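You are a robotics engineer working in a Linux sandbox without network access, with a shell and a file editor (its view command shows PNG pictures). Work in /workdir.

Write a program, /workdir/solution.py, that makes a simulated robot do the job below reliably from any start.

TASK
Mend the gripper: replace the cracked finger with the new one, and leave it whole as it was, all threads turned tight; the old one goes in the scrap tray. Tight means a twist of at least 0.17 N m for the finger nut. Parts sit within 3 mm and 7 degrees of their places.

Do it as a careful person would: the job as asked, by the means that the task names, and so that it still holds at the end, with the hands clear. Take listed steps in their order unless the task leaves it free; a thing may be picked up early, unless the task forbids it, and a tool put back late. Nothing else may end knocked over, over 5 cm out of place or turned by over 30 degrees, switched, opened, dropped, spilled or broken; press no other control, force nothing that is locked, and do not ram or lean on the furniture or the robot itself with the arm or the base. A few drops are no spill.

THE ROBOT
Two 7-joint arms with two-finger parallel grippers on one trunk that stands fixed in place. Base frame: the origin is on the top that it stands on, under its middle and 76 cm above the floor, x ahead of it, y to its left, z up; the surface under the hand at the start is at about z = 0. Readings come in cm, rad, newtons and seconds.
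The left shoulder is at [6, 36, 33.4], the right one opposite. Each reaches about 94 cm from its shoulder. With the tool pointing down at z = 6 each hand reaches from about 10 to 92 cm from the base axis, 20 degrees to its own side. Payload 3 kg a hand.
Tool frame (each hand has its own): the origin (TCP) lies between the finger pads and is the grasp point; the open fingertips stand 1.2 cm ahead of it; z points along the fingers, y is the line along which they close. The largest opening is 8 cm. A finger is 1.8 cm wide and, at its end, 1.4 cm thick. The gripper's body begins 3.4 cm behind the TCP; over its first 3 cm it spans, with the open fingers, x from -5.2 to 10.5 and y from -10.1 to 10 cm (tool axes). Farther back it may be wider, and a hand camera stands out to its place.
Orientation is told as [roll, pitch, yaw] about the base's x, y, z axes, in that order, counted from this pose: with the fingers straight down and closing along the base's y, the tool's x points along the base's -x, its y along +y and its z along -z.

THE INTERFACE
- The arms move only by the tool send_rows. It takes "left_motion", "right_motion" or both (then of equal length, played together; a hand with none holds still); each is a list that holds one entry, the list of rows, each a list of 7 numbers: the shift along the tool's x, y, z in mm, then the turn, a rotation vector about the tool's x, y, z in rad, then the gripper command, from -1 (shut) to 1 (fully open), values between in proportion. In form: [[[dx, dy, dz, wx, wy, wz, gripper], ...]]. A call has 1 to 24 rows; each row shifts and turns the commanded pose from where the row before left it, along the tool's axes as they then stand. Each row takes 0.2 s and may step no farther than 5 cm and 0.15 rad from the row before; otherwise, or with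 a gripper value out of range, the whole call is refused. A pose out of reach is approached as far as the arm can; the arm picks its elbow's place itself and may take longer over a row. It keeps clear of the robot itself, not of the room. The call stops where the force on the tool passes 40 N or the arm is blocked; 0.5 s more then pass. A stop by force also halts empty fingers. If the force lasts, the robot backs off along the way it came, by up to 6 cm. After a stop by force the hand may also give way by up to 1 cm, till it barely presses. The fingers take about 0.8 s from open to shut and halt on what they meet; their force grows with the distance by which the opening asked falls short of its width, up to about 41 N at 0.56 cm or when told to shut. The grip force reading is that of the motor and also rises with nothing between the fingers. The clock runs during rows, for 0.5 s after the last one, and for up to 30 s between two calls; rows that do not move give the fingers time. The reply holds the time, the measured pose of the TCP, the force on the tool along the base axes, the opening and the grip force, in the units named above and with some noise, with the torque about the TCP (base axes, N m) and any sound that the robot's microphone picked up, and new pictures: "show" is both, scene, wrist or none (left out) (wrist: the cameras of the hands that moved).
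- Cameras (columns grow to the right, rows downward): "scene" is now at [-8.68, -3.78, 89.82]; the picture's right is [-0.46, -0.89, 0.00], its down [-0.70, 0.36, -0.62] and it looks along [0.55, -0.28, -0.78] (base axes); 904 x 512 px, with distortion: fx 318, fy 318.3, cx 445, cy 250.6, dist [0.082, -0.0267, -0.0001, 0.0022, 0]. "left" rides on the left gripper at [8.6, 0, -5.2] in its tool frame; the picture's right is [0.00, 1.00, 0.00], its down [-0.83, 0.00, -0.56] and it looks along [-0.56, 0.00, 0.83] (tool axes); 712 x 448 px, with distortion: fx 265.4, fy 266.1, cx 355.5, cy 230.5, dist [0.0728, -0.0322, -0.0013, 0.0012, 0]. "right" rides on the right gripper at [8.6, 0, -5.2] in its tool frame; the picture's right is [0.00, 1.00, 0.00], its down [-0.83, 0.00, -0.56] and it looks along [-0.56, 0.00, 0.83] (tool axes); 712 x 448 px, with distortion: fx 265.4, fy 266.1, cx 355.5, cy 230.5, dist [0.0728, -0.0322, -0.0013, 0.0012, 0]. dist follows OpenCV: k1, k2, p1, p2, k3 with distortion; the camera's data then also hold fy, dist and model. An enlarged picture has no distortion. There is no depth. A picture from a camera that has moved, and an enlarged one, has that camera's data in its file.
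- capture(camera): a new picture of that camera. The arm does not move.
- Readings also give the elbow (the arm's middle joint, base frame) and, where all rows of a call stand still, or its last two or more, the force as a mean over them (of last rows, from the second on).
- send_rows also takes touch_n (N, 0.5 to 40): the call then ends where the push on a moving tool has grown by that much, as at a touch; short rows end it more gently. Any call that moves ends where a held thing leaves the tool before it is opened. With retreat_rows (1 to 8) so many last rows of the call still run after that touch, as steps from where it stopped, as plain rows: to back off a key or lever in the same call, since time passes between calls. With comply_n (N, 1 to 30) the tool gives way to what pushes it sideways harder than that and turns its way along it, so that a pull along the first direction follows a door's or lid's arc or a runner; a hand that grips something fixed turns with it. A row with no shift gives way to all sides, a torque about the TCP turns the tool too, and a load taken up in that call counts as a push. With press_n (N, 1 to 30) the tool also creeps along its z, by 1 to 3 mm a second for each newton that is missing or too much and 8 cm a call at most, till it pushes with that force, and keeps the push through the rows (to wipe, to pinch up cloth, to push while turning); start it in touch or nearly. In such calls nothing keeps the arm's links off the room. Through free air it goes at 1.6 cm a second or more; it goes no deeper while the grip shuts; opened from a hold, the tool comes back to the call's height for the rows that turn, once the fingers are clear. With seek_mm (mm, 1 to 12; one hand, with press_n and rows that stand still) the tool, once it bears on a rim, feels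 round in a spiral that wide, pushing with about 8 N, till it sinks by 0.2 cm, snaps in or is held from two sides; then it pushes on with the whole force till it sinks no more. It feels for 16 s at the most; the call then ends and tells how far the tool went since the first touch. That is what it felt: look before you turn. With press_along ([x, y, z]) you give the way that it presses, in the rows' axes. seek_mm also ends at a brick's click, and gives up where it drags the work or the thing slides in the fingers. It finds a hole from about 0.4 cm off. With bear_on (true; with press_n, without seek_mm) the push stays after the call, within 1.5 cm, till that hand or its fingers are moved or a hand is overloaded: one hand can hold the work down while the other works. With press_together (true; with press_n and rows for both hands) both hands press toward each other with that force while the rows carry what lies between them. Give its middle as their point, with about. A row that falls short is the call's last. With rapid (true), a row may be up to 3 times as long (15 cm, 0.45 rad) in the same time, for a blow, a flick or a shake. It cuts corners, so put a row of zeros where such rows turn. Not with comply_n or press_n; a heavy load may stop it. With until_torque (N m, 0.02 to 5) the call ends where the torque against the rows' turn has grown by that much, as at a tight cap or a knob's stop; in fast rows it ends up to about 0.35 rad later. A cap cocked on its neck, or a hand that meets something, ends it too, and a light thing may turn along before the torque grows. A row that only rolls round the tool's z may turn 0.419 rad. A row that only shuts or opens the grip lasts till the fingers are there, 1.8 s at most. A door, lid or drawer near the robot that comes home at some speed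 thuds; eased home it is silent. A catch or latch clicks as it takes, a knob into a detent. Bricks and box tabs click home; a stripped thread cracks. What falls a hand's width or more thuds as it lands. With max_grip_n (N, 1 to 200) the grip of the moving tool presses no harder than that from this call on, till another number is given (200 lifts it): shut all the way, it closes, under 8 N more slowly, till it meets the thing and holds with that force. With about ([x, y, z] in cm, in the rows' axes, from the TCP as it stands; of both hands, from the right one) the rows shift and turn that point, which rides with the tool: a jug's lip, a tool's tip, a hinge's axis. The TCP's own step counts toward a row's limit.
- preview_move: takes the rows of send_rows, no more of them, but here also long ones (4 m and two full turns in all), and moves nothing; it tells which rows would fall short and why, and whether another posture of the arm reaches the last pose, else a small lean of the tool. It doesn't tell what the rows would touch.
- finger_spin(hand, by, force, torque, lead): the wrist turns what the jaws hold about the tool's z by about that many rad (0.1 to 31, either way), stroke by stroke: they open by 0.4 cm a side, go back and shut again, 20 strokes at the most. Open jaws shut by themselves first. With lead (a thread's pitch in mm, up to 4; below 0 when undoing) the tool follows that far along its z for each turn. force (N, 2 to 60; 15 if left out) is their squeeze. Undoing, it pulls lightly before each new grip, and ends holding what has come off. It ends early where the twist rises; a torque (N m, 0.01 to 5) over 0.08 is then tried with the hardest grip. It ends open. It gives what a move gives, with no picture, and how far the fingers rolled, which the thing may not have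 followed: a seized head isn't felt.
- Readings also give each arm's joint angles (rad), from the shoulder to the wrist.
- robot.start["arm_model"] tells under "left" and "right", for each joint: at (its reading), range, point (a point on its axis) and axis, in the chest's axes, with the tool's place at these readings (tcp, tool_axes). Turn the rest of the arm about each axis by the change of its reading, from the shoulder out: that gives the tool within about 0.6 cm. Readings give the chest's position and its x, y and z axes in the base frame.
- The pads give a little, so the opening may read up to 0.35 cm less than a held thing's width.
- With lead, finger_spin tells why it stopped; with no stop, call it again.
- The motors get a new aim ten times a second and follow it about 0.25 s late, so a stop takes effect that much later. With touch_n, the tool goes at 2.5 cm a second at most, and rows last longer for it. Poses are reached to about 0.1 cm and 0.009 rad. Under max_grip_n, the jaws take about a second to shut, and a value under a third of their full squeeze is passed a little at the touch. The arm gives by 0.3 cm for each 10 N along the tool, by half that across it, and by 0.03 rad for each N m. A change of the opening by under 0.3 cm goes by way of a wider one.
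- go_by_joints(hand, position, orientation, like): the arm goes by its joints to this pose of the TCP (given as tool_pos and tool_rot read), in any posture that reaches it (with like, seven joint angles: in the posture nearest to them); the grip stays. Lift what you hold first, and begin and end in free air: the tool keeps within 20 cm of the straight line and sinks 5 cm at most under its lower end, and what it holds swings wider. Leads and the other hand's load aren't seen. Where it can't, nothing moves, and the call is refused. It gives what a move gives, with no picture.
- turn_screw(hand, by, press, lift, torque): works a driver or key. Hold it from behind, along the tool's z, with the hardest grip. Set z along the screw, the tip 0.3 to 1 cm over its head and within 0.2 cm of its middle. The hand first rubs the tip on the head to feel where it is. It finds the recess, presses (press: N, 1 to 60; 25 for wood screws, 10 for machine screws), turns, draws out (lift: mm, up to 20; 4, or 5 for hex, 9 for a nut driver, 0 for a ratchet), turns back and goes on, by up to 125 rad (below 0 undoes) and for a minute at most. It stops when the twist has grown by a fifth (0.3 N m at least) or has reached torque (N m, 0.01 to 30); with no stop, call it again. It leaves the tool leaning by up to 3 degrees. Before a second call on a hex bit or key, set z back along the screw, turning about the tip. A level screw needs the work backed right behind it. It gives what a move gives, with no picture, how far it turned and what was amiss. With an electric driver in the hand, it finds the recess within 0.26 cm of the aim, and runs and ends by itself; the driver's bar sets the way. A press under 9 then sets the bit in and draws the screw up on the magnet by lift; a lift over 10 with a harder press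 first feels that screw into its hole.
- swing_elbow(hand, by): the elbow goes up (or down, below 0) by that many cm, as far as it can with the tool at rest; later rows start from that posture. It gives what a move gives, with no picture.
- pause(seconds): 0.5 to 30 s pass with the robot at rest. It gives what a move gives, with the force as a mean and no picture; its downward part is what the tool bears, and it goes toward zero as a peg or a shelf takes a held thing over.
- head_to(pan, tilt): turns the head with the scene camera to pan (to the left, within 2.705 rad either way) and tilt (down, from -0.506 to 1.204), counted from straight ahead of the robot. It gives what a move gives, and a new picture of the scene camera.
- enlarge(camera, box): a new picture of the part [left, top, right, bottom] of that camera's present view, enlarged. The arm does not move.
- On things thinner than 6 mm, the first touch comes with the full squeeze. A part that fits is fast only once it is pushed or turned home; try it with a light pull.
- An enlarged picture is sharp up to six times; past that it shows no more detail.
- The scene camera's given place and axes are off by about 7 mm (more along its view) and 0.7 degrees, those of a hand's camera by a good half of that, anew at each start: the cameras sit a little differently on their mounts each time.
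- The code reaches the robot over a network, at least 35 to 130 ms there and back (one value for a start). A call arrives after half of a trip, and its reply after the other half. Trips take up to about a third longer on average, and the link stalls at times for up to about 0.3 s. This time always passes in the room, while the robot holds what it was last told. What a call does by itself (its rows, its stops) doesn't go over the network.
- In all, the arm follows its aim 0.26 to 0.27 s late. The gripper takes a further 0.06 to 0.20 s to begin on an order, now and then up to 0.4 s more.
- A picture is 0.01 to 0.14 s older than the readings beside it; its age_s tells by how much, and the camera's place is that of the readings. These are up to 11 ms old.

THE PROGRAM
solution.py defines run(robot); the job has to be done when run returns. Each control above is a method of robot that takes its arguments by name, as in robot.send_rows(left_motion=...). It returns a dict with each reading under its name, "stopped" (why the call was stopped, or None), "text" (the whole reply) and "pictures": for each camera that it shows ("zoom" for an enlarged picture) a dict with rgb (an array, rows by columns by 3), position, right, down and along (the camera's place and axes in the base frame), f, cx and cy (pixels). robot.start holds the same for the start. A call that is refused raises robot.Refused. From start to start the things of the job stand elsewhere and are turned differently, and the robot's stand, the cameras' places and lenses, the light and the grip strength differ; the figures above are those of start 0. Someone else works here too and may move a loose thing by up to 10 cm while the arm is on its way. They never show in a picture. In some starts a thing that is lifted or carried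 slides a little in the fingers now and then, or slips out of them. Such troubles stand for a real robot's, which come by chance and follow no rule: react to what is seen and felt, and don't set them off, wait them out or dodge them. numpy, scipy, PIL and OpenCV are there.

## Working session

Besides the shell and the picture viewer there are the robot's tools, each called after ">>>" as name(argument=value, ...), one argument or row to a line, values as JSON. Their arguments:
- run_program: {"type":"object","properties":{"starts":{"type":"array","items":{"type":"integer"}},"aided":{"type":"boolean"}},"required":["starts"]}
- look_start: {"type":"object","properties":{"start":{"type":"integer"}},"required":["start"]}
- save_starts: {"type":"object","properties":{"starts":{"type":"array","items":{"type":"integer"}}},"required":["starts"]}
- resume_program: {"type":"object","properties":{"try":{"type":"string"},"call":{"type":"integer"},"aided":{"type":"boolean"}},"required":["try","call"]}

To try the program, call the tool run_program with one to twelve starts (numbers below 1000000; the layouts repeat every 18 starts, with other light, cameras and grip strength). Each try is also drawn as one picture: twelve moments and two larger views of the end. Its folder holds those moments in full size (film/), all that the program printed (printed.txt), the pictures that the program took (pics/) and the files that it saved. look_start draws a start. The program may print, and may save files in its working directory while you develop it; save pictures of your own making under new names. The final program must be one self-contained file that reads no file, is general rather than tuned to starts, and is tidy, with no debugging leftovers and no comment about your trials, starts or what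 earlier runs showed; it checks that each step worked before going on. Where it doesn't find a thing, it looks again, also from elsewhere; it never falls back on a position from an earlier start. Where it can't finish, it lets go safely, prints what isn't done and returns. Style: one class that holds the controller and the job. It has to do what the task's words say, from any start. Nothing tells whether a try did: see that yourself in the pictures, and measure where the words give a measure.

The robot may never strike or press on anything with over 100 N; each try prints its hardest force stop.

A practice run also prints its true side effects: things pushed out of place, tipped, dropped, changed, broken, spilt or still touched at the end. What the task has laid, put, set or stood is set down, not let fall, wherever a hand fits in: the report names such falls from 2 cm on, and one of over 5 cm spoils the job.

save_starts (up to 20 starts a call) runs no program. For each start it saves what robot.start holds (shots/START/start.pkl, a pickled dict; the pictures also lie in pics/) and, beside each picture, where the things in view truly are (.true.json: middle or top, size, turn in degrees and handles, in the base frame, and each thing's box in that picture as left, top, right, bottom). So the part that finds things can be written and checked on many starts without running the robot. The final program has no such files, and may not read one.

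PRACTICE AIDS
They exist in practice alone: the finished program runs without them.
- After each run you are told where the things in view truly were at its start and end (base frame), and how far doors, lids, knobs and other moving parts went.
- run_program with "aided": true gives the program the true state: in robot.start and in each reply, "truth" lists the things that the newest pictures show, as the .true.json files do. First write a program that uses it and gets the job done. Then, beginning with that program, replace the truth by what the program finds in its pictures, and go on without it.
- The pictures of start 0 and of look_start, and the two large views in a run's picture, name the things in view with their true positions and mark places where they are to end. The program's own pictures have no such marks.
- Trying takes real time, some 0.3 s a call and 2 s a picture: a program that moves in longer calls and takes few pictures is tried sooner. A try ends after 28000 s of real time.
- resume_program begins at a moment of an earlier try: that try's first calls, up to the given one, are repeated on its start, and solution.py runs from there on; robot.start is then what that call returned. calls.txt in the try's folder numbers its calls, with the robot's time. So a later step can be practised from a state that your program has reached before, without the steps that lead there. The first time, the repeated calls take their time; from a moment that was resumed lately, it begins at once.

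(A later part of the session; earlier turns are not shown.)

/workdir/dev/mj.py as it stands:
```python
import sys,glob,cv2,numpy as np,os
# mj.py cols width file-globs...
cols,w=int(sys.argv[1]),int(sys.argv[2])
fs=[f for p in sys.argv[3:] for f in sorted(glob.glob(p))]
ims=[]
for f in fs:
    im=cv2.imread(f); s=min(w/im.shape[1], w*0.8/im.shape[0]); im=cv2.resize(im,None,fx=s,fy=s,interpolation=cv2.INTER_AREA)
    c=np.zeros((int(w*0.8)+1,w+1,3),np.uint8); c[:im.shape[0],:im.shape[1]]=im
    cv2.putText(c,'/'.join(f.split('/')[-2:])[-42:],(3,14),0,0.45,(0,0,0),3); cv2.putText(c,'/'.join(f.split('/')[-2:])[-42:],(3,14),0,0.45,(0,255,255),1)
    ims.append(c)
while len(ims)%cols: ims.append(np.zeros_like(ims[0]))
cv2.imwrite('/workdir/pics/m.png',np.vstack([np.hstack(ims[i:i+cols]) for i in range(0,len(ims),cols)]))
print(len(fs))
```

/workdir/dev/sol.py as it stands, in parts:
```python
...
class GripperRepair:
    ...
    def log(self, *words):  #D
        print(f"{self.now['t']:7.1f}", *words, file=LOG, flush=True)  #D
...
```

```bash
cd /workdir; grep -v "stroke" runs/017_start0/log.txt | sed -n '20,200p' | cut -c1-230 | sed 's/stopped in row \([0-9]*\) (right hand): the force on the tool changed by as much as was asked.*\[\]/touch \1/'
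```

```text
   52.0   search new finger [(np.float64(0.89), array([  63.9 ,  -36.46,    0.85, -167.29,    0.  ,    0.  ])), (np.float64(0.73), array([  63.08,  -35.18,    4.21, -154.58,    0.  , -110.48])), (np.float64(0.7), array([ 63.01, -3
   61.2    refine new finger [  63.44  -36.42    1.49 -168.08   17.03  179.95] moved [-0.5  -0.07 -2.27 -0.09  0.48  0.03] support 0.41
   61.2    refine new finger [  63.64  -36.37    0.81 -167.97   -0.15    0.18] moved [-0.56 -0.14 -0.05 -0.    0.    0.03] support 0.99
   61.2    refine new finger [  63.64  -36.37    0.81 -167.97   -0.15    0.18] moved [-0.1  -0.07 -0.05 -0.    0.    0.03] support 0.99
   61.2    refine new finger [  64.35  -38.55    4.29 -168.38   -2.61  109.15] moved [ 0.01 -0.37  0.05  0.01  0.05 -0.02] support 0.24
   61.2 STEP take off the finger nut
   73.2   inspect 1 [ 0.003 -0.018 -0.018  0.   ] support 0.8 [ 0.   -0.   -0.   -0.   -0.01 -0.07 -0.01 -0.    0.    0.    0.01 -0.   -0.    0.   -0.02  0.  ]
   80.5    approach 3 [-0.02  0.02 -0.  ] q3 0.08
  120.9       TRUE finger nut (59.1, -22.6, 13.7, 18.0, 0)
  157.9    .. touch 2 [-0.2, -0.4, -0.5]
  168.4       TRUE finger nut (59.1, -22.5, 15.1, -9.0, 0)
  171.5       TRUE finger nut (73.8, -18.6, 11.0, -32.0, 0)
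  172.5    hold finger nut [-0.    0.06  0.08 -0.01  0.7   0.  ] support 0.69 w 2.29
  172.5    hold finger nut [-0.12  0.07  0.15 -0.02  2.12  0.04] support 0.66 w 2.29
  172.5   carry finger nut goal [  73.84  -18.68    0.83 -179.9     0.      0.  ] tool [  73.84  -18.61    3.92 -179.91   -0.7     0.  ]
  174.2       TRUE finger nut (73.9, -18.5, 10.6, -32.0, 1)
  177.8       TRUE finger nut (73.8, -18.6, 3.2, -32.0, 1)
  180.0       TRUE finger nut (73.8, -18.6, 2.5, -32.0, 1)
  180.0    .. touch 8 [-0.3, 0.8, -0.9]
  180.0    set down finger nut -0.02 [-0.3, 0.8, -0.9]
  183.4    refine finger nut [ 73.75 -18.54   0.84 176.66  -0.17  -0.1 ] moved [-0.06  0.08  0.01 -0.    0.   -0.06] support 0.99
  183.4 STEP take off the finger nut
  193.8   inspect 1 [ 0.01   0.081 -0.023  0.001] support 0.83 [ 0.   -0.    0.    0.    0.01 -0.07 -0.01  0.   -0.    0.    0.    0.  ]
  201.9    approach 4 [-0.04 -0.    0.07] q3 0.354
  235.0       TRUE finger nut (55.7, -19.2, 13.6, 96.0, 0)
  280.3       TRUE finger nut (55.7, -19.2, 14.0, 68.0, 0)
  290.6       TRUE finger nut (55.9, -19.2, 15.1, -9.0, 0)
  290.6    POSTURE [-0.77, 0.421, 1.089, 2.278, -0.569, 0.744, -2.904]
  291.7       TRUE finger nut (55.9, -19.2, 21.7, -9.0, 0)
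  297.6       TRUE finger nut (68.2, -10.4, 11.0, -37.0, 0)
  298.6    hold finger nut [ 0.09  0.07 -0.    0.03  0.57 -0.07] support 0.53 w 2.31
  298.6    hold finger nut [  0.22  -0.     1.48  -0.01 -29.75  -0.01] support 0.27 w 2.31
  298.6   carry finger nut goal [  68.11  -10.13    0.81 -179.84    0.      0.  ] tool [  68.02  -10.06    3.81 -179.81   -0.57   -0.07]
  300.3       TRUE finger nut (68.2, -10.2, 10.6, -37.0, 1)
  303.9       TRUE finger nut (68.1, -10.0, 3.2, -37.0, 1)
  306.1       TRUE finger nut (68.1, -10.1, 2.5, -37.0, 1)
  306.1    .. touch 8 [0.4, -0.5, 0.0]
  306.1    set down finger nut 0.0 [0.4, -0.5, 0.0]
  309.5    refine finger nut [ 68.03 -10.04   0.8  179.3   -0.08  -0.05] moved [-0.06  0.09 -0.01 -0.    0.   -0.02] support 0.91
  309.5 STEP take off the clamp bar
  319.7   inspect 1 [ 0.031  0.11  -0.012  0.004] support 0.88 [-0.   -0.   -0.   -0.    0.02 -0.07  0.03 -0.  ]
  319.7   plan clamp bar 2.7 grasp [ 0.21  0.    1.63  0.   11.46  0.  ] tool [ 57.54 -20.69  12.04  45.38  11.46   0.  ]
  331.1    approach 4 [-0.02 -0.02  0.05] q3 -0.154
  333.0    shut clamp bar 6.53 24.8 [0.2, 0.6, 0.0]
  335.6       TRUE clamp bar (57.5, -20.9, 14.1, 45.0, 0)
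  338.6       TRUE clamp bar (69.5, -25.6, 10.2, 45.0, 0)
  339.5    hold clamp bar [ 0.05  0.08 -0.04  0.13 -0.11  0.41] support 0.98 w 6.53
  339.5   carry clamp bar goal [ 69.53 -25.53   0.8   45.39   0.     0.  ] tool [ 69.76 -25.41   2.37  45.53  11.56   0.44]
  341.2       TRUE clamp bar (69.6, -25.6, 9.6, 45.0, 0)
  344.8       TRUE clamp bar (69.6, -25.6, 2.3, 45.0, 0)
  347.1       TRUE clamp bar (69.6, -25.6, 1.5, 45.0, 0)
  347.1    .. touch 9 [-0.7, 0.3, 0.2]
  347.1    set down clamp bar 0.03 [-0.7, 0.3, 0.2]
  350.5    refine clamp bar [ 69.51 -25.57   0.86  45.42   0.4   -0.02] moved [ 0.01 -0.01  0.06 -0.    0.    0.  ] support 1.0
  350.5 STEP take off the cracked finger
  362.8   inspect 1 [ 0.018 -0.009 -0.022  0.009] support 0.7 [0. 0. 0. 0.]
  362.8   plan cracked finger 0.91 grasp [ -4.48   0.     5.5  -90.     0.     0.  ] tool [ 54.23 -24.01  15.08 -44.1    0.     0.  ]
  375.9    approach 3 [0.02 0.01 0.07] q3 -0.082
  377.1    shut cracked finger 1.24 41.7 [0.7, 0.6, 1.9]
  380.2       TRUE cracked finger (56.1, -22.2, 16.5, 46.0, 2)
  384.9       TRUE cracked finger (39.8, -41.5, 12.6, 135.0, 2)
  385.9   carry cracked finger goal [ 38.41 -40.19   1.3  135.     0.     0.  ] tool [ 41.58 -43.35   6.8   45.     0.     0.  ]
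  387.4       TRUE cracked finger (39.8, -41.5, 12.0, 135.0, 2)
  390.8       TRUE cracked finger (39.7, -41.6, 5.2, 135.0, 2)
  392.9       TRUE cracked finger (39.7, -41.5, 4.6, 135.0, 2)
  392.9    .. touch 7 [0.7, -0.2, -1.2]
  392.9    set down cracked finger 0.08 [0.7, -0.2, -1.2]
  395.9 STEP put on the new finger
  407.9   inspect 1 [-0.005  0.023  0.024 -0.004] support 0.85 []
  407.9   plan new finger 0.32 grasp [ -4.48   0.     5.5  -90.     0.     0.  ] tool [ 68.04 -35.42   6.3  102.03   0.18   0.15]
  413.0    refine new finger [  63.62  -36.37    0.82 -167.87   -0.1     0.12] moved [-0.02  0.01  0.01  0.   -0.    0.  ] support 0.98
  418.1    approach 3 [-0.06 -0.   -0.03] q3 -0.058
  419.1    shut new finger 1.24 41.2 [0.6, -0.2, 1.6]
  424.6       TRUE new finger (56.5, -22.5, 17.7, 54.0, 2)
  425.6       TRUE new finger (56.0, -22.1, 17.8, 46.0, 2)
  426.6    hold new finger [ 0.15  0.09  0.04  0.09 -0.5   2.16] support 0.96 w 1.23
  426.6   carry new finger goal [ 57.33 -20.78   9.6   45.66   0.     0.  ] tool [ 54.24 -24.16  15.13 -44.24   0.49   2.16]
  428.2       TRUE new finger (56.1, -22.2, 17.4, 46.0, 0)
  430.2       TRUE new finger (56.1, -22.2, 16.9, 46.0, 0)
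  432.2       TRUE new finger (56.1, -22.2, 16.4, 46.0, 0)
  432.2    approach 3 [-0.02 -0.01 -0.03] q3 -0.182
  437.6       TRUE new finger (56.1, -22.2, 12.9, 46.0, 0)
  438.7    .. touch 2 [0.0, 0.6, 0.5]
  438.7    slide_on new finger 0 left 0.04 of 3.2 [0.0, 0.6, 0.5] [ 0.05 -0.  ]
  450.2   inspect 1 [ 0.007 -0.002 -0.015 -0.001] support 0.94 [-0.05  0.02  0.02  0.01]
  450.2    fresh new finger [-0.05  0.02  0.02  0.36  0.    0.  ] 0.98
  450.2 STEP put on the clamp bar
  459.6   inspect 1 [ 0.001 -0.013  0.01  -0.   ] support 0.93 [-0.04  0.02  0.01  0.01]
  459.6   plan clamp bar 1.31 grasp [ 0.21  0.    1.63  0.   11.46  0.  ] tool [ 69.66 -25.41   2.48  45.42  11.86  -0.02]
  465.7    refine clamp bar [ 69.49 -25.58   0.86  45.37   0.46  -0.03] moved [-0.02 -0.01  0.01 -0.    0.   -0.  ] support 1.0
  472.4    approach 3 [0.05 0.   0.08] q3 -0.019
  474.5    shut clamp bar 6.51 24.8 [0.9, 0.6, -0.1]
  478.0       TRUE clamp bar (57.4, -20.9, 14.9, 46.0, 0)
  479.0    hold clamp bar [ 0.05  0.09 -0.04  0.06  0.46  0.21] support 0.97 w 6.51
  479.0   carry clamp bar goal [ 57.35 -20.79  10.4   45.6    0.     0.  ] tool [ 57.58 -20.68  11.98  45.66  11.     0.23]
  480.6       TRUE clamp bar (57.4, -20.8, 14.5, 46.0, 1)
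  484.6       TRUE clamp bar (57.3, -20.8, 13.8, 46.0, 1)
  486.6    approach 5 [ 0.04 -0.02 -0.05] q3 0.038
  491.3    .. touch 21 [0.5, 0.2, 0.2]
  491.3    slide_on clamp bar 0 left 0.03 of 2.4 [0.5, 0.2, 0.2] [-0.02  0.09]
  505.6   inspect 1 [-0.017  0.013 -0.018 -0.002] support 0.89 [-0.04  0.    0.    0.01  0.07  0.04  0.03  0.  ]
  505.6    fresh clamp bar [0.07 0.04 0.03 0.13 0.   0.  ] 0.82
  505.6 STEP put on a finger nut
  515.2   inspect 1 [ 0.012  0.008 -0.008  0.002] support 0.88 [-0.04 -0.01  0.01  0.    0.07  0.03  0.    0.  ]
  515.2   plan finger nut 0.02 grasp [0. 0. 3. 0. 0. 0.] tool [ 73.76 -18.54   3.84 -48.34   0.19  -0.06]
  519.4    refine finger nut [ 73.75 -18.5    0.85 -53.47   0.14  -0.1 ] moved [-0.    0.04  0.01 -0.    0.   -0.09] support 0.99
  525.5    approach 3 [-0.01 -0.    0.04] q3 -0.07
  526.9    shut finger nut 2.32 22.5 [-0.4, 0.6, 0.3]
  530.2       TRUE finger nut (58.9, -22.6, 17.1, -23.0, 0)
  531.1    hold finger nut [-0.08  0.07  0.   -0.04  0.35  0.05] support 0.88 w 2.32
  531.1   carry finger nut goal [ 58.97 -22.39  12.27 -44.41   0.     0.  ] tool [ 58.86 -22.38  15.27 -44.45  -0.35   0.05]
  534.6       TRUE finger nut (58.9, -22.6, 15.8, -23.0, 0)
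  538.5       TRUE finger nut (58.9, -22.4, 14.7, -23.0, 0)
  539.5    approach 5 [-0.03  0.07  0.04] q3 -0.075
  541.3       TRUE clamp bar (57.4, -20.7, 11.1, 46.0, 0)
  541.3       TRUE finger nut (59.0, -22.4, 14.0, -23.0, 0)
  541.3    .. touch 6 [1.1, 0.5, -4.3]
  541.3    slide_on finger nut 0 left 0.1 of 0.5 [1.1, 0.5, -4.3] [ 0.09 -0.01]
  553.0   inspect 1 [-0.002  0.033 -0.01   0.003] support 0.86 [-0.04 -0.01 -0.    0.    0.07  0.04 -0.    0.   -0.01 -0.02  0.09  0.  ]
  553.0    fresh finger nut [-0.01 -0.02  0.79  0.    0.    0.  ] 0.74
  553.0 STEP screw it down
  560.1    approach 3 [ 0.01 -0.01  0.01] q3 0.211
  650.9    .. stopped in row 10 (right hand): the torque grew by the amount asked; the commanded pose is now the measured on [] [2.0, 0.3, -0.1]
  658.0    .. stopped in row 2 (right hand): the torque grew by the amount asked; the commanded pose is now the measured one [] [-0.2, -0.7, 0.3]
  669.6   inspect 1 [ 0.024  0.     0.033 -0.   ] support 0.84 [-0.03  0.02 -0.01  0.01  0.06  0.06  0.03  0.   -0.01 -0.01  0.05  0.  ]
  669.6    fresh finger nut [-0.01 -0.01  0.05  0.    0.    0.  ] 0.67
  669.6 STEP put on a finger nut
  679.3   inspect 1 [-0.01   0.009 -0.005 -0.003] support 0.85 [-0.03  0.03  0.    0.01  0.07  0.06 -0.02  0.   -0.   -0.    0.    0.  ]
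  679.3   plan finger nut 0.01 grasp [0. 0. 3. 0. 0. 0.] tool [ 68.04 -10.04   3.8  179.3   -0.08  -0.05]
  683.9    refine finger nut [ 68.   -10.03   0.81 175.7   -0.1   -0.01] moved [-0.03  0.01  0.   -0.    0.   -0.06] support 0.93
  690.1    approach 3 [-0.02  0.08 -0.05] q3 0.201
  691.5    shut finger nut 2.29 23.8 [0.2, 0.7, 0.5]
  694.7       TRUE finger nut (55.8, -19.2, 16.9, -32.0, 0)
  695.7    hold finger nut [0.08 0.05 0.04 0.02 0.43 0.03] support 0.61 w 2.29
  695.7    hold finger nut [-0.92  0.14  0.92 -0.14  3.67 -0.42] support 0.45 w 2.29
  695.7   carry finger nut goal [  55.66  -19.13   12.29 -179.43    0.      0.  ] tool [  55.58  -19.08   15.33 -179.41   -0.43    0.03]
  698.8       TRUE finger nut (55.6, -19.1, 15.7, -32.0, 1)
  700.8       TRUE finger nut (55.6, -19.0, 15.1, -32.0, 1)
  701.8       TRUE finger nut (55.6, -19.1, 14.7, -32.0, 1)
  703.8    approach 5 [-0.01 -0.03  0.04] q3 0.284
  705.5    .. touch 6 [1.8, -0.4, -2.3]
  705.5    slide_on finger nut 0 left 0.09 of 0.5 [1.8, -0.4, -2.3] [ 0.06 -0.1 ]
  717.6   inspect 1 [0.017 0.018 0.008 0.003] support 0.82 [-0.03  0.03  0.    0.01  0.07  0.06  0.    0.   -0.   -0.    0.01  0.   -0.   -0.    0.08 -0.  ]
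  717.6    fresh finger nut [-0.   -0.    0.78 -0.    0.    0.  ] 0.73
  717.6 STEP screw it down
  731.4    approach 3 [ 0.03  0.01 -0.02] q3 0.302
  821.6    .. stopped in row 10 (right hand): the torque grew by the amount asked; the commanded pose is now the measured on [] [-0.6, -1.2, 0.5]
  828.1    .. stopped in row 2 (right hand): the torque grew by the amount asked; the commanded pose is now the measured one [] [1.2, 1.5, -0.1]
  839.4   inspect 1 [ 0.013  0.077 -0.01   0.006] support 0.79 [-0.02  0.03 -0.    0.01  0.07  0.06 -0.    0.   -0.   -0.   -0.    0.   -0.   -0.01  0.02 -0.  ]
  839.4    fresh finger nut [-0.   -0.01  0.02 -0.    0.    0.  ] 0.6
  839.4 STEP tighten the nuts
  849.3   inspect 1 [ 0.01  -0.004 -0.011 -0.002] support 0.81 [-0.04  0.03  0.    0.01  0.07  0.06 -0.01  0.   -0.   -0.    0.   -0.   -0.   -0.   -0.   -0.  ]
  858.0    approach 3 [-0.03  0.03  0.02] q3 0.223
  871.8    tighten 32 30.2 0.32 [0.09, 0.19, 0.21, 0.23, 0.22, 0.3, 0.37, 0.24, 0.2, 0.13, 0.26, 0.45, 0.25, 0.25, 0.14, 0.28] [2.7, -2.4, -0.6]
  883.4    approach 5 [-0.09  0.02  0.05] q3 0.218
  899.1    tighten 32 30.1 0.3 [0.0, 0.12, 0.25, 0.28, 0.34, 0.29, 0.28, 0.15, 0.02, 0.3, 0.37, 0.21, 0.21, 0.1, 0.26, 0.38] [3.6, -1.6, 0.1]
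  912.7   inspect -1 [-0.024  0.037  0.036 -0.003] support 0.71 [-0.    0.   -0.01  0.    0.   -0.    0.01 -0.    0.01  0.03  0.02  0.01  0.01  0.01  0.02  0.  ]
  921.4    approach 3 [-0.03  0.03 -0.02] q3 -0.255
  935.3    tighten 32 29.5 0.31 [0.12, 0.13, 0.25, 0.29, 0.27, 0.31, 0.18, 0.21, 0.11, 0.26, 0.39, 0.27, 0.21, 0.15, 0.19, 0.34] [1.2, 0.4, 0.1]
  946.7    approach 5 [-0.05  0.06  0.02] q3 -0.297
  960.8       TRUE finger nut (58.9, -22.3, 13.3, 114.0, 0)
  960.8    tighten 32 31.4 0.31 [0.08, 0.09, 0.18, 0.28, 0.31, 0.25, 0.2, 0.12, 0.29, 0.35, 0.3, 0.26, 0.16, 0.19, 0.34, 0.32] [3.7, -1.9, -0.5]
```

```bash
cd /workdir && for s in 2 5; do echo == $s; grep -v TRUE runs/017_start$s/log.txt | head -16 | cut -c1-400; done; echo == 1; grep -v "stroke" runs/017_start1/log.txt | tail -42 | head -24 | cut -c1-260; echo == 3;  grep -v "stroke [0-6] " runs/017_start3/log.txt | sed -n '/STEP take off the finger nut/,$p' | head -50 | cut -c1-330
```

```text
== 2
    0.0 STEP move the left arm aside
    4.7 STEP find the gripper, the tray and the new finger
    8.7   spot_gripper 0.73 [ 52.66 -25.9    9.7   45.     0.     0.  ]
    9.8   gripper [ 52.75 -25.89  10.15  44.78   0.     0.  ] 0.75
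    9.8   board [[-27.9, 10.6], [-27.5, -17.3], [28.1, -16.5], [27.7, 11.4]] 1.0
   36.8 calibrated 6 [ 0.176  0.006  0.525  0.    -0.002 -0.004] [ 52.75 -25.79   9.63  45.11   0.     0.  ] 0.73 [-0.    0.    0.    0.01 -0.08 -0.    0.    0.    0.   -0.    0.    0.   -0.   -0.   -0.    0.    0.    0.    0.02  0.   -0.   -0.    0.   -0.  ]
   47.6   tray [(np.float64(0.95), array([ 39.86, -41.45,   0.83,  45.  ,   0.  ,   0.  ]))]
   50.7   search new finger [(np.float64(0.83), array([ 78.87, -10.59,   0.83,   5.83,   0.  ,   0.  ])), (np.float64(0.73), array([  76.08,  -13.6 ,    4.18,  -77.29,    0.  , -110.48])), (np.float64(0.67), array([ 75.09, -10.6 ,   4.18, 114.17,   0.  , 110.48]))]
   53.0    ..  ['right hand out of reach, approached as far as the arm can: row 4 (row 4: the arm is stretched; short by 2.2 cm and 0.07 rad)'] [0.1, 0.0, -0.2]
   53.0 TROUBLE find the gripper, the tray and the new finger the arm did not reach its goal
   53.0 STEP find the gripper, the tray and the new finger
   53.8    ..  ['right hand out of reach, approached as far as the arm can: row 1 (row 1: the arm is stretched; short by 0.7 cm and 0.0 rad)'] [0.5, 0.0, -0.4]
   54.6    ..  ['right hand out of reach, approached as far as the arm can: row 1 (row 1: the arm is stretched; short by 3.7 cm and 0.0 rad)'] [0.4, 0.0, 0.1]
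   54.6 TROUBLE find the gripper, the tray and the new finger the arm did not reach its goal
   54.6 STEP find the gripper, the tray and the new finger
   57.0 TROUBLE find the gripper, the tray and the new finger the arm did not reach its goal
== 5
    0.0 STEP move the left arm aside
    4.6 STEP find the gripper, the tray and the new finger
    8.5   spot_gripper 0.8 [ 52.   -26.79   9.7   45.     0.     0.  ]
    9.6   gripper [ 52.1  -26.73   9.44  44.63   0.     0.  ] 0.66
    9.6   board [[-28.0, 10.5], [-28.0, -17.0], [27.5, -17.0], [27.5, 10.5]] 1.0
   36.7 calibrated 6 [ 0.451  0.423 -0.221 -0.006  0.006 -0.004] [ 52.64 -25.91   9.62  45.06   0.     0.  ] 0.69 [-0.    0.   -0.    0.   -0.08 -0.    0.    0.   -0.    0.    0.    0.    0.   -0.    0.    0.    0.   -0.    0.02  0.    0.   -0.01  0.    0.  ]
   47.4   tray [(np.float64(0.96), array([ 39.73, -41.64,   0.82,  45.  ,   0.  ,   0.  ]))]
   50.4   search new finger [(np.float64(0.82), array([ 79.41, -10.32,   0.82,  40.42,   0.  ,   0.  ])), (np.float64(0.71), array([ 75.62, -11.01,   4.18, 126.88,  -0.  , 110.48])), (np.float64(0.69), array([  77.97,  -13.6 ,    4.18,  -42.71,    0.  , -110.48]))]
   52.4    ..  ['right hand out of reach, approached as far as the arm can: row 4 (row 4: the arm is stretched; short by 3.6 cm and 0.087 rad)'] [-0.2, 0.4, -0.2]
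   52.4 TROUBLE find the gripper, the tray and the new finger the arm did not reach its goal
   52.4 STEP find the gripper, the tray and the new finger
   53.4    ..  ['right hand out of reach, approached as far as the arm can: row 2 (row 2: the arm is stretched; short by 0.6 cm and 0.0 rad)'] [0.0, 0.7, -0.2]
   54.2    ..  ['right hand out of reach, approached as far as the arm can: row 1 (row 1: the arm is stretched; short by 3.6 cm and 0.0 rad)'] [0.2, -0.6, -0.3]
   54.2 TROUBLE find the gripper, the tray and the new finger the arm did not reach its goal
   54.2 STEP find the gripper, the tray and the new finger
   56.6 TROUBLE find the gripper, the tray and the new finger the arm did not reach its goal
== 1
  360.6       TRUE clamp bar (67.1, -17.2, 1.5, 180.0, 2)
  360.6    .. stopped in row 7 (right hand): the force on the tool changed by as much as was asked; the commanded pose now l [] [0.5, 0.8, 0.3]
  360.6    set down clamp bar 0.1 [0.5, 0.8, 0.3]
  363.9    refine clamp bar [ 67.09 -17.19   0.83 179.64   0.19   0.07] moved [ 0.09  0.13  0.01  0.    0.   -0.  ] support 1.0
  363.9 STEP take off the cracked finger
  374.1   inspect 1 [-0.004 -0.004 -0.018  0.002] support 0.78 [0. 0. 0. 0.]
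  374.1   plan cracked finger 0.6 grasp [ -4.48   0.     5.5  -90.     0.     0.  ] tool [ 54.4  -24.07  15.11 -44.94   0.     0.  ]
  380.9    approach 3 [-0.03  0.03 -0.02] q3 0.187
  382.1    shut cracked finger 1.23 34.2 [-0.4, 0.5, 3.2]
  385.2 TROUBLE take off the cracked finger the cracked finger slipped out of the hand
  385.2 STEP take off the cracked finger
  392.5   search cracked finger []
  394.8   search cracked finger [(np.float64(0.06), array([  46.39,  -24.91,    4.16,  -30.  ,    0.  , -110.48])), (np.float64(0.05), array([ 44.03, -19.4 ,   5.59, 145.42, -84.63,  -0.  ])), (np.float64(0.04), array([ 45.42, -17.3 ,   4.16,  80.83,   0.  , 1
  397.1   search cracked finger []
  401.0   search cracked finger [(np.float64(0.06), array([ 47.35, -21.85,   4.16, -45.  ,   0.  , 110.48])), (np.float64(0.05), array([  40.84,  -23.01,    4.16, -107.29,    0.  , -110.48])), (np.float64(0.05), array([ 45.67, -20.6 ,   5.59,  17.29, -84.63,  
  404.6   search cracked finger []
  408.1   search cracked finger [(np.float64(0.37), array([  24.26,   22.54,    4.16,  158.12,    0.  , -110.48])), (np.float64(0.31), array([ 27.97,  17.38,   4.16, -83.12,   0.  , 110.48])), (np.float64(0.3), array([  23.69,   20.96,    0.81, -177.71,    0. 
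  408.1 TROUBLE take off the cracked finger the cracked finger is nowhere to be seen
  408.1 STEP take off the cracked finger
  412.0   search cracked finger []
  414.3   search cracked finger [(np.float64(0.06), array([  46.31,  -25.1 ,    4.16,  -30.  ,    0.  , -110.48])), (np.float64(0.05), array([ 43.93, -19.45,   5.59, 145.42, -84.63,  -0.  ])), (np.float64(0.05), array([ 48.64, -18.04,   4.16, -12.71,   0.  , 1
  417.0   search cracked finger []
  421.3   search cracked finger [(np.float64(0.07), array([ 47.23, -21.99,   4.16, -45.  ,   0.  , 110.48])), (np.float64(0.05), array([ 45.45, -20.68,   5.59,  19.58, -84.63,  -0.  ])), (np.float64(0.05), array([  40.61,  -23.05,    4.16, -109.58,    0.  , -1
  424.6   search cracked finger []
== 3
   60.3 STEP take off the finger nut
   72.1   inspect 1 [ 0.013 -0.005 -0.028 -0.003] support 0.77 [-0.   -0.   -0.   -0.   -0.01 -0.07 -0.01  0.    0.   -0.    0.   -0.    0.    0.   -0.02  0.  ]
   79.0    approach 3 [-0.02 -0.01  0.01] q3 0.314
  119.7       TRUE finger nut (59.1, -22.7, 13.7, 15.0, 0)
  146.4    stroke 7 [-0.09  0.06  0.15] [-3.1, 0.0, 3.3] [0.01, 0.02, 0.03] 2.29
  155.7    stroke 8 [-0.09  0.05  0.07] [-3.8, 0.0, 0.1] [0.06, 0.02, -0.01] 2.27
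  156.7    .. stopped in row 2 (right hand): the force on the tool changed by as much as was asked; the commanded pose now l [] [-0.8, -0.1, -0.6]
  165.4       TRUE finger nut (59.2, -22.7, 14.1, -12.0, 0)
  165.4    stroke 9 [-0.03  0.03  0.11] [-3.3, 1.3, 0.3] [0.03, 0.04, 0.01] 2.28
  166.8       TRUE finger nut (59.2, -22.7, 15.1, -12.0, 0)
  166.8    POSTURE [-0.822, 0.515, 1.084, 2.19, -0.646, 0.805, -2.854]
  167.8       TRUE finger nut (59.3, -22.6, 21.5, -12.0, 0)
  173.7       TRUE finger nut (74.0, -19.0, 11.0, -34.0, 0)
  174.7    hold finger nut [ 0.07 -0.1   0.03  0.   -0.06  0.27] support 0.58 w 2.28
  174.7    hold finger nut [  0.24  -0.02   1.49  -0.01 -28.82   0.08] support 0.24 w 2.28
  174.7   carry finger nut goal [ 73.9  -18.9    0.82 179.87   0.     0.  ] tool [ 73.83 -18.99   3.85 179.87   0.06   0.27]
  176.4       TRUE finger nut (73.9, -19.1, 10.5, -35.0, 0)
  180.0       TRUE finger nut (73.9, -19.1, 3.2, -35.0, 0)
  182.4       TRUE finger nut (74.0, -19.0, 2.5, -35.0, 0)
  182.4    .. stopped in row 9 (right hand): the force on the tool changed by as much as was asked; the commanded pose now l [] [-0.9, 0.2, 0.6]
  182.4    set down finger nut 0.01 [-0.9, 0.2, 0.6]
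  185.8    refine finger nut [  74.04  -19.14    0.83 -173.16    0.06    0.06] moved [ 0.05 -0.2   0.01 -0.    0.    0.12] support 0.96
  185.8 STEP take off the finger nut
  196.3   inspect 1 [-0.022 -0.022 -0.016 -0.004] support 0.8 [ 0.    0.   -0.   -0.    0.01 -0.07 -0.01  0.    0.    0.    0.    0.  ]
  203.4    approach 3 [-0.02 -0.04  0.09] q3 -0.25
  243.9       TRUE finger nut (55.9, -19.4, 13.7, 18.0, 0)
  271.5    stroke 7 [-0.1   0.04  0.08] [-3.3, 0.7, 0.0] [0.0, -0.01, 0.04] 2.3
  280.2    stroke 8 [-0.06  0.07  0.14] [-3.3, 0.2, 0.1] [0.0, -0.03, 0.01] 2.27
  288.9       TRUE finger nut (55.9, -19.4, 14.1, -9.0, 0)
  288.9    stroke 9 [-0.07  0.04  0.12] [0.2, 0.2, -0.1] [0.06, 0.04, -0.01] 2.25
  290.3       TRUE finger nut (55.9, -19.5, 15.1, -9.0, 0)
  292.2    .. stopped in row 7 (right hand): the held thing left the tool; the commanded pose is now the measured one [] [-0.2, -0.6, -0.1]
  292.2 TROUBLE take off the finger nut the finger nut slipped out of the hand
  292.2 STEP take off the finger nut
  302.8   search finger nut [(np.float64(0.57), array([ 38.82,  28.79,   1.59, -12.71,  79.03,  -0.  ])), (np.float64(0.57), array([38.8 , 28.44,  1.97, -2.29, 90.  ,  0.  ])), (np.float64(0.54), array([ 15.79,  18.13,   1.97, -98.12,  90.  ,   0.  ]))]
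  306.1   search finger nut [(np.float64(0.78), array([ 54.51, -18.92,   1.97, 139.58,  90.  ,   0.  ])), (np.float64(0.76), array([ 53.1 , -17.66,   0.8 ,   2.29,   0.  ,   0.  ])), (np.float64(0.75), array([ 51.74, -18.96,   1.59,  54.17,  79.03,  -0.  ]))]
  328.4   search finger nut [(np.float64(0.73), array([ 78.48,  29.06,   1.97, 122.29,  90.  ,   0.  ])), (np.float64(0.73), array([ 78.67,  29.31,   1.59, 130.42,  79.03,  -0.  ])), (np.float64(0.6), array([  77.78,   30.71,    4.  , -170.83,    0.  , -180.  ]))]
  332.6   search finger nut [(np.float64(0.72), array([ 61.18, -10.18,   0.8 ,  -2.29,   0.  ,   0.  ])), (np.float64(0.71), array([ 60.73, -11.32,   1.97,  65.83,  90.  ,   0.  ])), (np.float64(0.7), array([ 60.56, -11.22,   1.59,  60.  ,  79.03,   0.  ]))]
  347.8   search finger nut [(np.float64(0.68), array([ 51.55, -12.6 ,   1.97,  81.88,  90.  ,   0.  ])), (np.float64(0.67), array([ 51.34, -12.48,   1.59,  75.  ,  79.03,  -0.  ])), (np.float64(0.63), array([ 51.89, -10.96,   4.  , 177.71,   0.  , 180.  ]))]
  360.4    refine finger nut [ 59.19 -13.17   3.93 174.65  -0.17 177.19] moved [ 0.12  0.41 -0.07  0.05 -0.    0.03] support 0.39
  360.4    refine finger nut [ 58.73 -13.73   0.82   9.82   3.01   1.06] moved [-0.05  0.16  0.02  0.01  0.05  0.05] support 0.52
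  360.4 STEP take off the clamp bar
  371.1   inspect 1 [-0.038 -0.013 -0.005  0.011] support 0.68 [-0.   -0.   -0.    0.    0.02 -0.07  0.02 -0.01]
  371.1   plan clamp bar 1.71 grasp [ 0.21  0.    1.63  0.   11.46  0.  ] tool [ 57.68 -21.08  12.02  44.87  11.46   0.  ]
  381.7    .. stopped in row 2 (right hand): the force on the tool changed by as much as was asked; the commanded pose now l [] [-0.4, 0.2, 0.8]
  381.7 TROUBLE take off the clamp bar the hand met something on its way to the clamp bar
  381.7 STEP take off the clamp bar
  395.3   inspect 1 [ 0.02   0.001 -0.003 -0.008] support 0.69 [-0.   -0.    0.    0.    0.01 -0.06  0.01  0.  ]
  395.3   plan clamp bar 1.7 grasp [ 0.21  0.    1.63  0.   11.46  0.  ] tool [ 57.68 -21.06  12.03  44.87  11.46   0.  ]
  405.2    .. stopped in row 2 (right hand): the force on the tool changed by as much as was asked; the commanded pose now l [] [-0.4, -0.1, 0.8]
```

```bash
cd /workdir && cat > dev/lg.sh <<'E'
#!/bin/bash
# lg.sh run from to [width]
awk -v a=$2 -v b=$3 '$1>=a && $1<=b' /workdir/runs/$1/log.txt | sed -e 's/stopped in row \([0-9]*\) (right hand): the force on the tool changed by as much as was asked[^[]*\[\]/touch \1/' -e 's/stopped in row \([0-9]*\) (right hand): the torque grew[^[]*\[\]/torque \1/' -e 's/np.float64//g' -e 's/array//g' -e 's/  */ /g' | cut -c1-${4:-200}
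E
chmod +x dev/lg.sh; dev/lg.sh 017_start4 340 520 | grep -v stroke; awk '$0 ~ /38[0-6]\./' runs/017_start1/calls.txt | cut -c1-300; head -3 runs/017_start1/calls.txt | cut -c1-200
```

```text
 342.9 inspect 1 [-0.044 0.076 -0.015 0.019] support 0.78 [-0. -0. 0. 0. -0. -0.04 0.01 0. ]
 342.9 plan clamp bar 3.03 grasp [ 0.21 0. 1.63 0. 11.46 0. ] tool [ 57.45 -20.92 12.03 45.64 11.46 0. ]
 353.6 approach 3 [-0.02 0. 0.02] q3 -0.124
 354.9 shut clamp bar 6.51 29.1 [0.2, -0.6, 0.2]
 357.5 TRUE clamp bar (57.4, -21.1, 14.0, 46.0, 0)
 362.0 TRUE clamp bar (68.0, -27.0, 10.0, 135.0, 2)
 363.2 hold clamp bar [-0.03 -0.02 0.06 -0.36 -2.23 -0.11] support 1.0 w 6.51
 366.2 hold clamp bar [-0.03 -0.02 0.07 -0.32 -3.01 -0.07] support 1.0 w 6.51
 372.2 TRUE clamp bar (63.9, -31.4, 10.0, 1.0, 3)
 373.2 hold clamp bar [-0.01 -0.02 0.22 -0.2 -6.37 0.17] support 0.97 w 6.51
 376.3 TRUE clamp bar (69.5, -25.8, 10.1, -44.0, 0)
 377.3 hold clamp bar [-0.01 -0.01 0.23 -0.04 -6.48 0.36] support 0.95 w 6.51
 377.3 carry clamp bar goal [ 69.49 -25.73 0.79 -44.45 0. 0. ] tool [ 69.68 -25.91 2.63 -44.45 17.94 0.35]
 379.0 TRUE clamp bar (69.5, -25.7, 9.5, -44.0, 0)
 382.7 TRUE clamp bar (69.5, -25.8, 2.2, -44.0, 0)
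 385.1 TRUE clamp bar (69.6, -25.8, 1.5, -44.0, 0)
 385.1 .. touch 9 [-0.3, 0.1, 0.7]
 385.1 set down clamp bar 0.01 [-0.3, 0.1, 0.7]
 388.8 refine clamp bar [ 69.54 -25.8 0.88 -44.38 0.29 -0.14] moved [ 0.01 -0.06 0.1 0. 0. -0. ] support 1.0
 388.8 STEP take off the cracked finger
 399.5 inspect 1 [ 0.06 -0.021 -0.022 0.003] support 0.7 [0. 0. 0. 0.]
 399.5 plan cracked finger 0.9 grasp [ -4.48 0. 5.5 -90. 0. 0. ] tool [ 54.21 -24.22 15.06 -44.3 0. 0. ]
 414.9 approach 5 [-0.04 0.01 -0.04] q3 -0.318
 416.2 shut cracked finger 1.24 36.9 [1.4, 0.6, 2.0]
 418.1 TRUE cracked finger (56.0, -22.2, 14.1, 46.0, 2)
 418.1 .. touch 7 [1.5, 1.2, -0.1]
 422.6 TROUBLE take off the cracked finger the cracked finger sticks on its studs
 422.6 STEP take off the cracked finger
 433.3 inspect 1 [-0.016 0.007 -0.004 -0. ] support 0.78 [0. 0. 0. 0.]
 433.3 plan cracked finger 0.9 grasp [ -4.48 0. 5.5 -90. 0. 0. ] tool [ 54.19 -24.22 15.29 -44.32 0. 0. ]
 448.8 approach 5 [-0.05 -0. 0.04] q3 -0.202
 449.9 shut cracked finger 1.22 36.9 [0.4, 0.7, 1.5]
 451.7 .. touch 6 [0.9, 1.2, -0.7]
 455.9 TROUBLE take off the cracked finger the cracked finger sticks on its studs
 455.9 STEP take off the cracked finger
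 467.2 inspect 1 [-0.002 -0.007 0.008 0.007] support 0.8 [0. 0. 0. 0.]
 467.2 plan cracked finger 0.9 grasp [ -4.48 0. 5.5 -90. 0. 0. ] tool [ 54.22 -24.25 15.46 -43.89 0. 0. ]
 480.4 approach 3 [ 0.02 -0.02 0. ] q3 -0.024
 481.7 shut cracked finger 1.19 36.6 [1.2, 2.7, 1.3]
 484.9 TRUE cracked finger (56.0, -22.3, 16.4, 46.0, 2)
 489.7 TRUE cracked finger (39.6, -41.6, 12.4, 135.0, 1)
 490.7 carry cracked finger goal [ 38.41 -40.33 1.28 135. 0. 0. ] tool [ 41.58 -43.49 6.78 45. 0. 0. ]
 492.4 TRUE cracked finger (39.6, -41.7, 11.8, 135.0, 2)
 495.8 TRUE cracked finger (39.6, -41.7, 5.0, 135.0, 2)
 497.6 TRUE cracked finger (39.6, -41.7, 4.6, 135.0, 2)
 497.6 .. touch 6 [0.5, 0.2, 0.7]
 497.6 set down cracked finger 0.48 [0.5, 0.2, 0.7]
 500.8 STEP put on the new finger
 513.6 inspect 1 [ 0.015 0.018 0.005 -0.006] support 0.85 []
 513.6 plan new finger 0.21 grasp [-4.48 0. 5.5 90. 0. 0. ] tool [ 66.13 -19.09 6.27 178.51 0.25 -0.05]
 517.2 refine new finger [ 66.29 -14.68 0.83 88.44 -0.3 0.01] moved [ 0.03 -0.08 0.05 0. 0. -0. ] support 0.94
221 380.9 s send_rows
222 382.1 s send_rows
223 385.2 s send_rows
224 386.2 s send_rows
1 2.6 s send_rows
2 3.4 s send_rows
3 4.2 s go_by_joints
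```

```bash
cd /workdir && ls runs/017_start3/*.jpg | tr '\n' ' '; python3 dev/mj.py 3 600 'runs/017_start3/d0036*' 'runs/017_start3/d0037*' 'runs/017_start1/d0037*' 'runs/017_start0/d0042*' 'runs/017_start0/d0053*' 'runs/017_start0/d0069*'
```

```text
runs/017_start3/d00010.3_gripper.jpg runs/017_start3/d00060.3_refine.jpg runs/017_start3/d00072.1_inspect.jpg runs/017_start3/d00174.7_hold.jpg runs/017_start3/d00185.8_refine.jpg runs/017_start3/d00196.3_inspect.jpg runs/017_start3/d00360.4_refine.jpg runs/017_start3/d00371.1_inspect.jpg runs/017_start3/d00395.3_inspect.jpg runs/017_start3/d00418.8_inspect.jpg runs/017_start3/d00443.2_inspect.jpg runs/017_start3/d00467.0_inspect.jpg 6
```

View /workdir/pics/m.png

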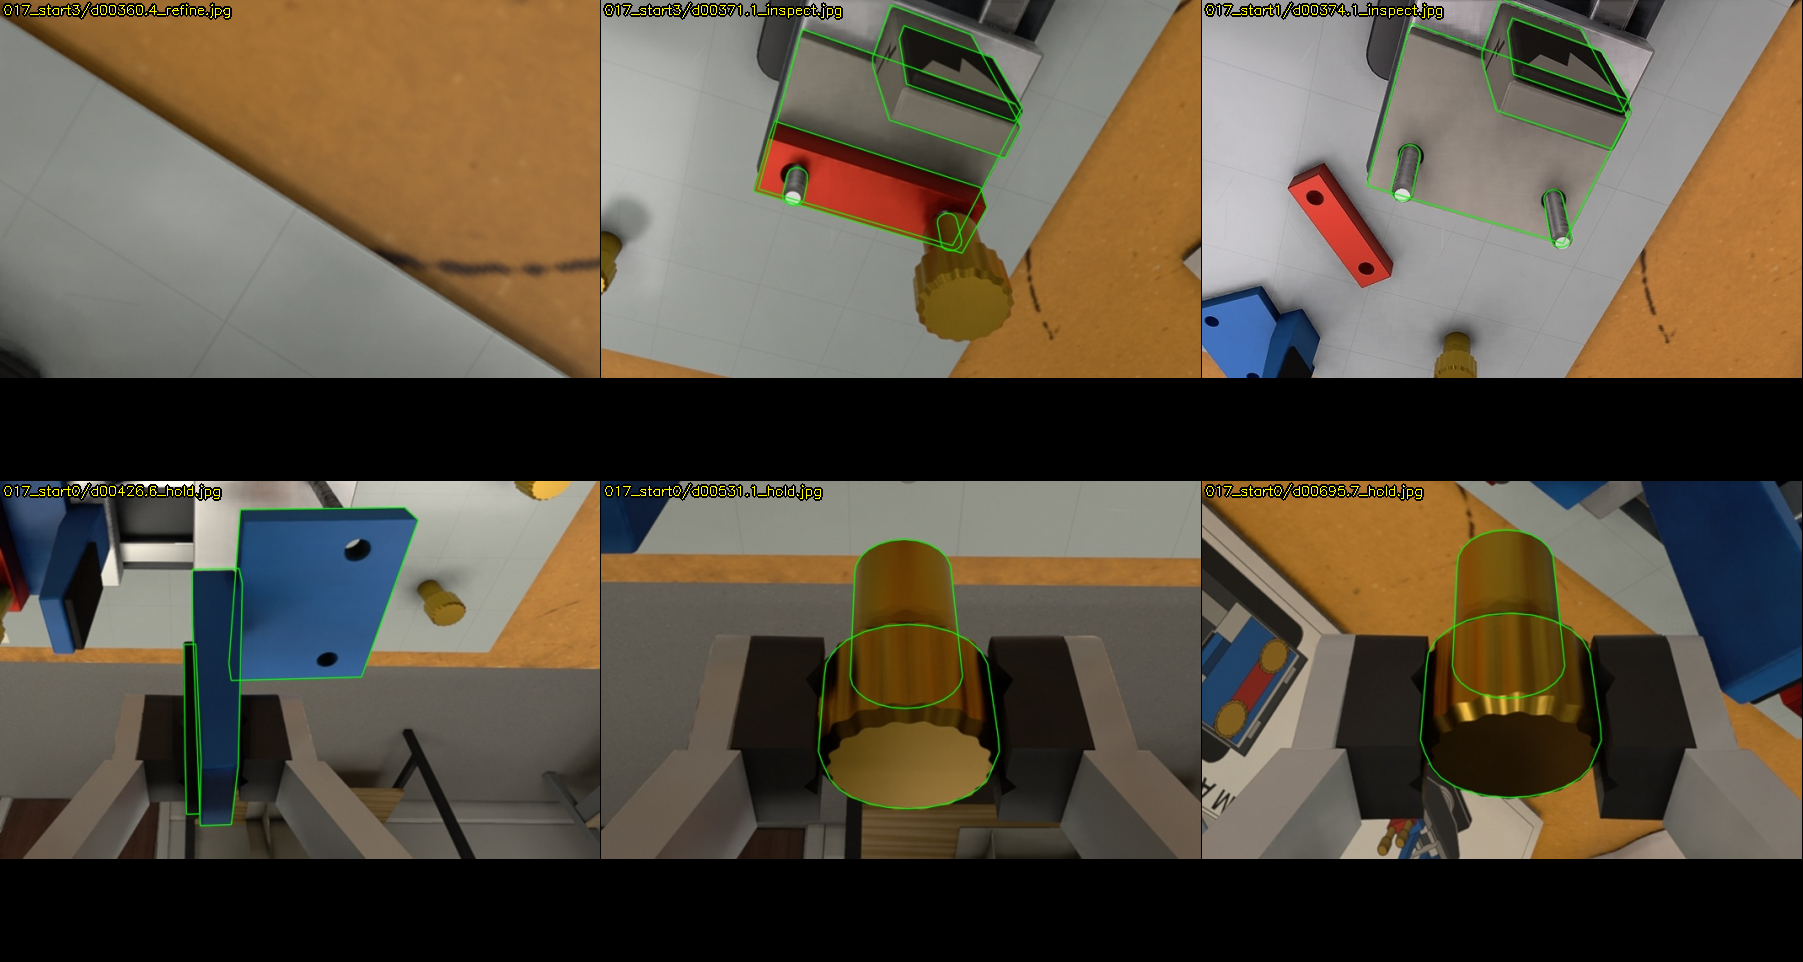

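```bash
cd /workdir && for s in 0 1 2 3 4 5; do echo $s $(stat -c '%y' runs/017_start$s/log.txt runs/017_start$s/solution.py runs/017_start$s/film.png runs/017_start$s/pics/000_scene.png $(ls runs/017_start$s/d*.jpg | head -1) $(ls runs/017_start$s/d*.jpg | tail -1)| cut -c12-19); done; grep -v stroke runs/017_start4/log.txt | awk '$1>510' | grep -v TRUE | cut -c1-150 | sed -e 's/  */ /g' | grep -E "STEP|TROUBLE|slide_on|hold|tighten|plan"; grep stroke runs/017_start4/log.txt | tail -11 | cut -c1-120
```

```text
0 20:20:35 19:56:27 00:00:00 00:00:00 19:56:43 20:19:23
1 20:07:40 19:55:48 00:00:00 00:00:00 19:56:05 20:05:44
2 19:57:17 19:55:48 00:00:00 00:00:00 19:56:06 19:56:06
3 20:07:31 19:55:48 00:00:00 00:00:00 19:56:09 20:07:22
4 20:22:33 19:55:47 00:00:00 00:00:00 19:56:04 20:21:19
5 19:57:46 19:56:27 00:00:00 00:00:00 19:56:42 19:56:42
 513.6 plan new finger 0.21 grasp [-4.48 0. 5.5 90. 0. 0. ] tool [ 66.13 -19.09 6.27 178.51 0.25 -0.05]
 528.5 hold new finger [ 0.05 -0.01 0.1 0.2 -0.04 -1.54] support 0.98 w 1.2
 541.2 slide_on new finger 0 left 0.05 of 3.2 [0.0, -0.8, 1.9] [0.14 0.01]
 553.9 STEP put on the clamp bar
 563.9 plan clamp bar 1.22 grasp [ 0.21 0. 1.63 0. 11.46 0. ] tool [ 69.4 -25.65 2.51 135.65 11.16 0.14]
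 582.8 hold clamp bar [-0.03 0.02 0.12 0.35 1.71 0.59] support 0.97 w 6.47
 593.3 slide_on clamp bar 0 left 0.09 of 2.4 [0.1, 1.0, -0.6] [-0.01 -0.02]
 607.8 STEP put on a finger nut
 617.9 plan finger nut 0.02 grasp [0. 0. 3. 0. 0. 0.] tool [ 76.63 -18.8 3.83 -58.19 0.31 0.03]
 634.5 hold finger nut [ 0.05 0.01 0.03 0. 0.26 -0.39] support 0.88 w 2.3
 643.1 slide_on finger nut 0 left 0.1 of 0.5 [2.6, 1.9, -1.4] [0.09 0.12]
 654.8 STEP screw it down
 768.5 STEP put on a finger nut
 778.8 plan finger nut 0.01 grasp [0. 0. 3. 0. 0. 0.] tool [ 66.82 -6.4 3.79 -176.51 0.06 0.11]
 795.9 hold finger nut [ 0.01 -0.02 0.06 -0.01 0.71 0.12] support 0.65 w 2.29
 795.9 hold finger nut [-0.02 -0.02 0.07 -0. 1.05 0.21] support 0.63 w 2.29
 805.4 slide_on finger nut 0 left 0.05 of 0.5 [2.8, 2.4, -3.4] [0.04 0.14]
 817.0 STEP screw it down
 940.3 STEP tighten the nuts
 974.5 tighten 32 29.1 0.29 [0.07, 0.13, 0.14, 0.15, 0.23, 0.2, 0.42, 0.23, 0.23, 0.14, 0.16, 0.3, 0.29, 0.27, 0.04, 0.26] [0.2, 0.1, -0.2]
 999.4 tighten 32 29.3 0.34 [0.21, 0.24, 0.34, 0.4, 0.28, 0.19, 0.16, 0.31, 0.32, 0.3, 0.27, 0.16, 0.23, 0.37, 0.27, 0.23] [-0.1, 0.7, 0.1]
 1040.0 tighten 32 28.9 0.34 [0.11, 0.21, 0.24, 0.21, 0.39, 0.31, 0.27, 0.22, 0.13, 0.27, 0.44, 0.32, 0.15, 0.08, 0.33, 0.45] [0.0, -0.7, -0.2]
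 1066.0 tighten 32 29.3 0.3 [0.13, 0.09, 0.19, 0.28, 0.36, 0.22, 0.23, 0.15, 0.27, 0.33, 0.3, 0.19, 0.18, 0.2, 0.17, 0.25] [1.0, 1.0, -0.3]
  838.2    stroke 0 4.93 [ 0.09 -0.03 -0.13] [1.8, 2.1, -0.2] [0.0, 0.01, -0.02] 2.26
  847.4    stroke 1 4.92 [ 0.07 -0.01 -0.11] [2.1, 3.6, 0.4] [-0.03, 0.05, -0.01] 2.32
  857.3    stroke 2 4.93 [ 0.1  -0.03 -0.13] [1.4, -1.9, 0.1] [0.0, -0.01, 0.01] 2.28
  866.6    stroke 3 4.92 [ 0.07 -0.03 -0.13] [2.9, -0.4, 0.4] [0.02, 0.02, -0.01] 2.33
  875.6    stroke 4 4.93 [ 0.06 -0.03 -0.08] [3.8, 0.8, 0.6] [-0.01, 0.06, -0.05] 2.3
  884.5    stroke 5 4.92 [ 0.06 -0.03 -0.2 ] [2.8, -1.5, 0.8] [0.08, 0.0, 0.01] 2.32
  895.0    stroke 6 4.92 [ 0.06 -0.05 -0.08] [2.8, -1.8, 0.4] [-0.01, 0.02, -0.06] 2.31
  904.0    stroke 7 4.92 [ 0.07  0.02 -0.14] [-0.4, 0.9, 0.3] [-0.01, -0.03, 0.0] 2.26
  912.8    stroke 8 4.92 [ 0.07  0.   -0.11] [-0.5, 1.1, 2.5] [-0.04, -0.01, -0.04] 2.3
  921.3    stroke 9 3.48 [-0.03  0.04 -0.11] [-1.3, 1.3, -0.4] [0.08, 0.0, 0.03] 2.31
  928.1    stroke 10 0.06 [ 0.    0.   -0.04] [0.2, 0.8, 0.8] [-0.02, -0.02, -0.02] 2.29
```

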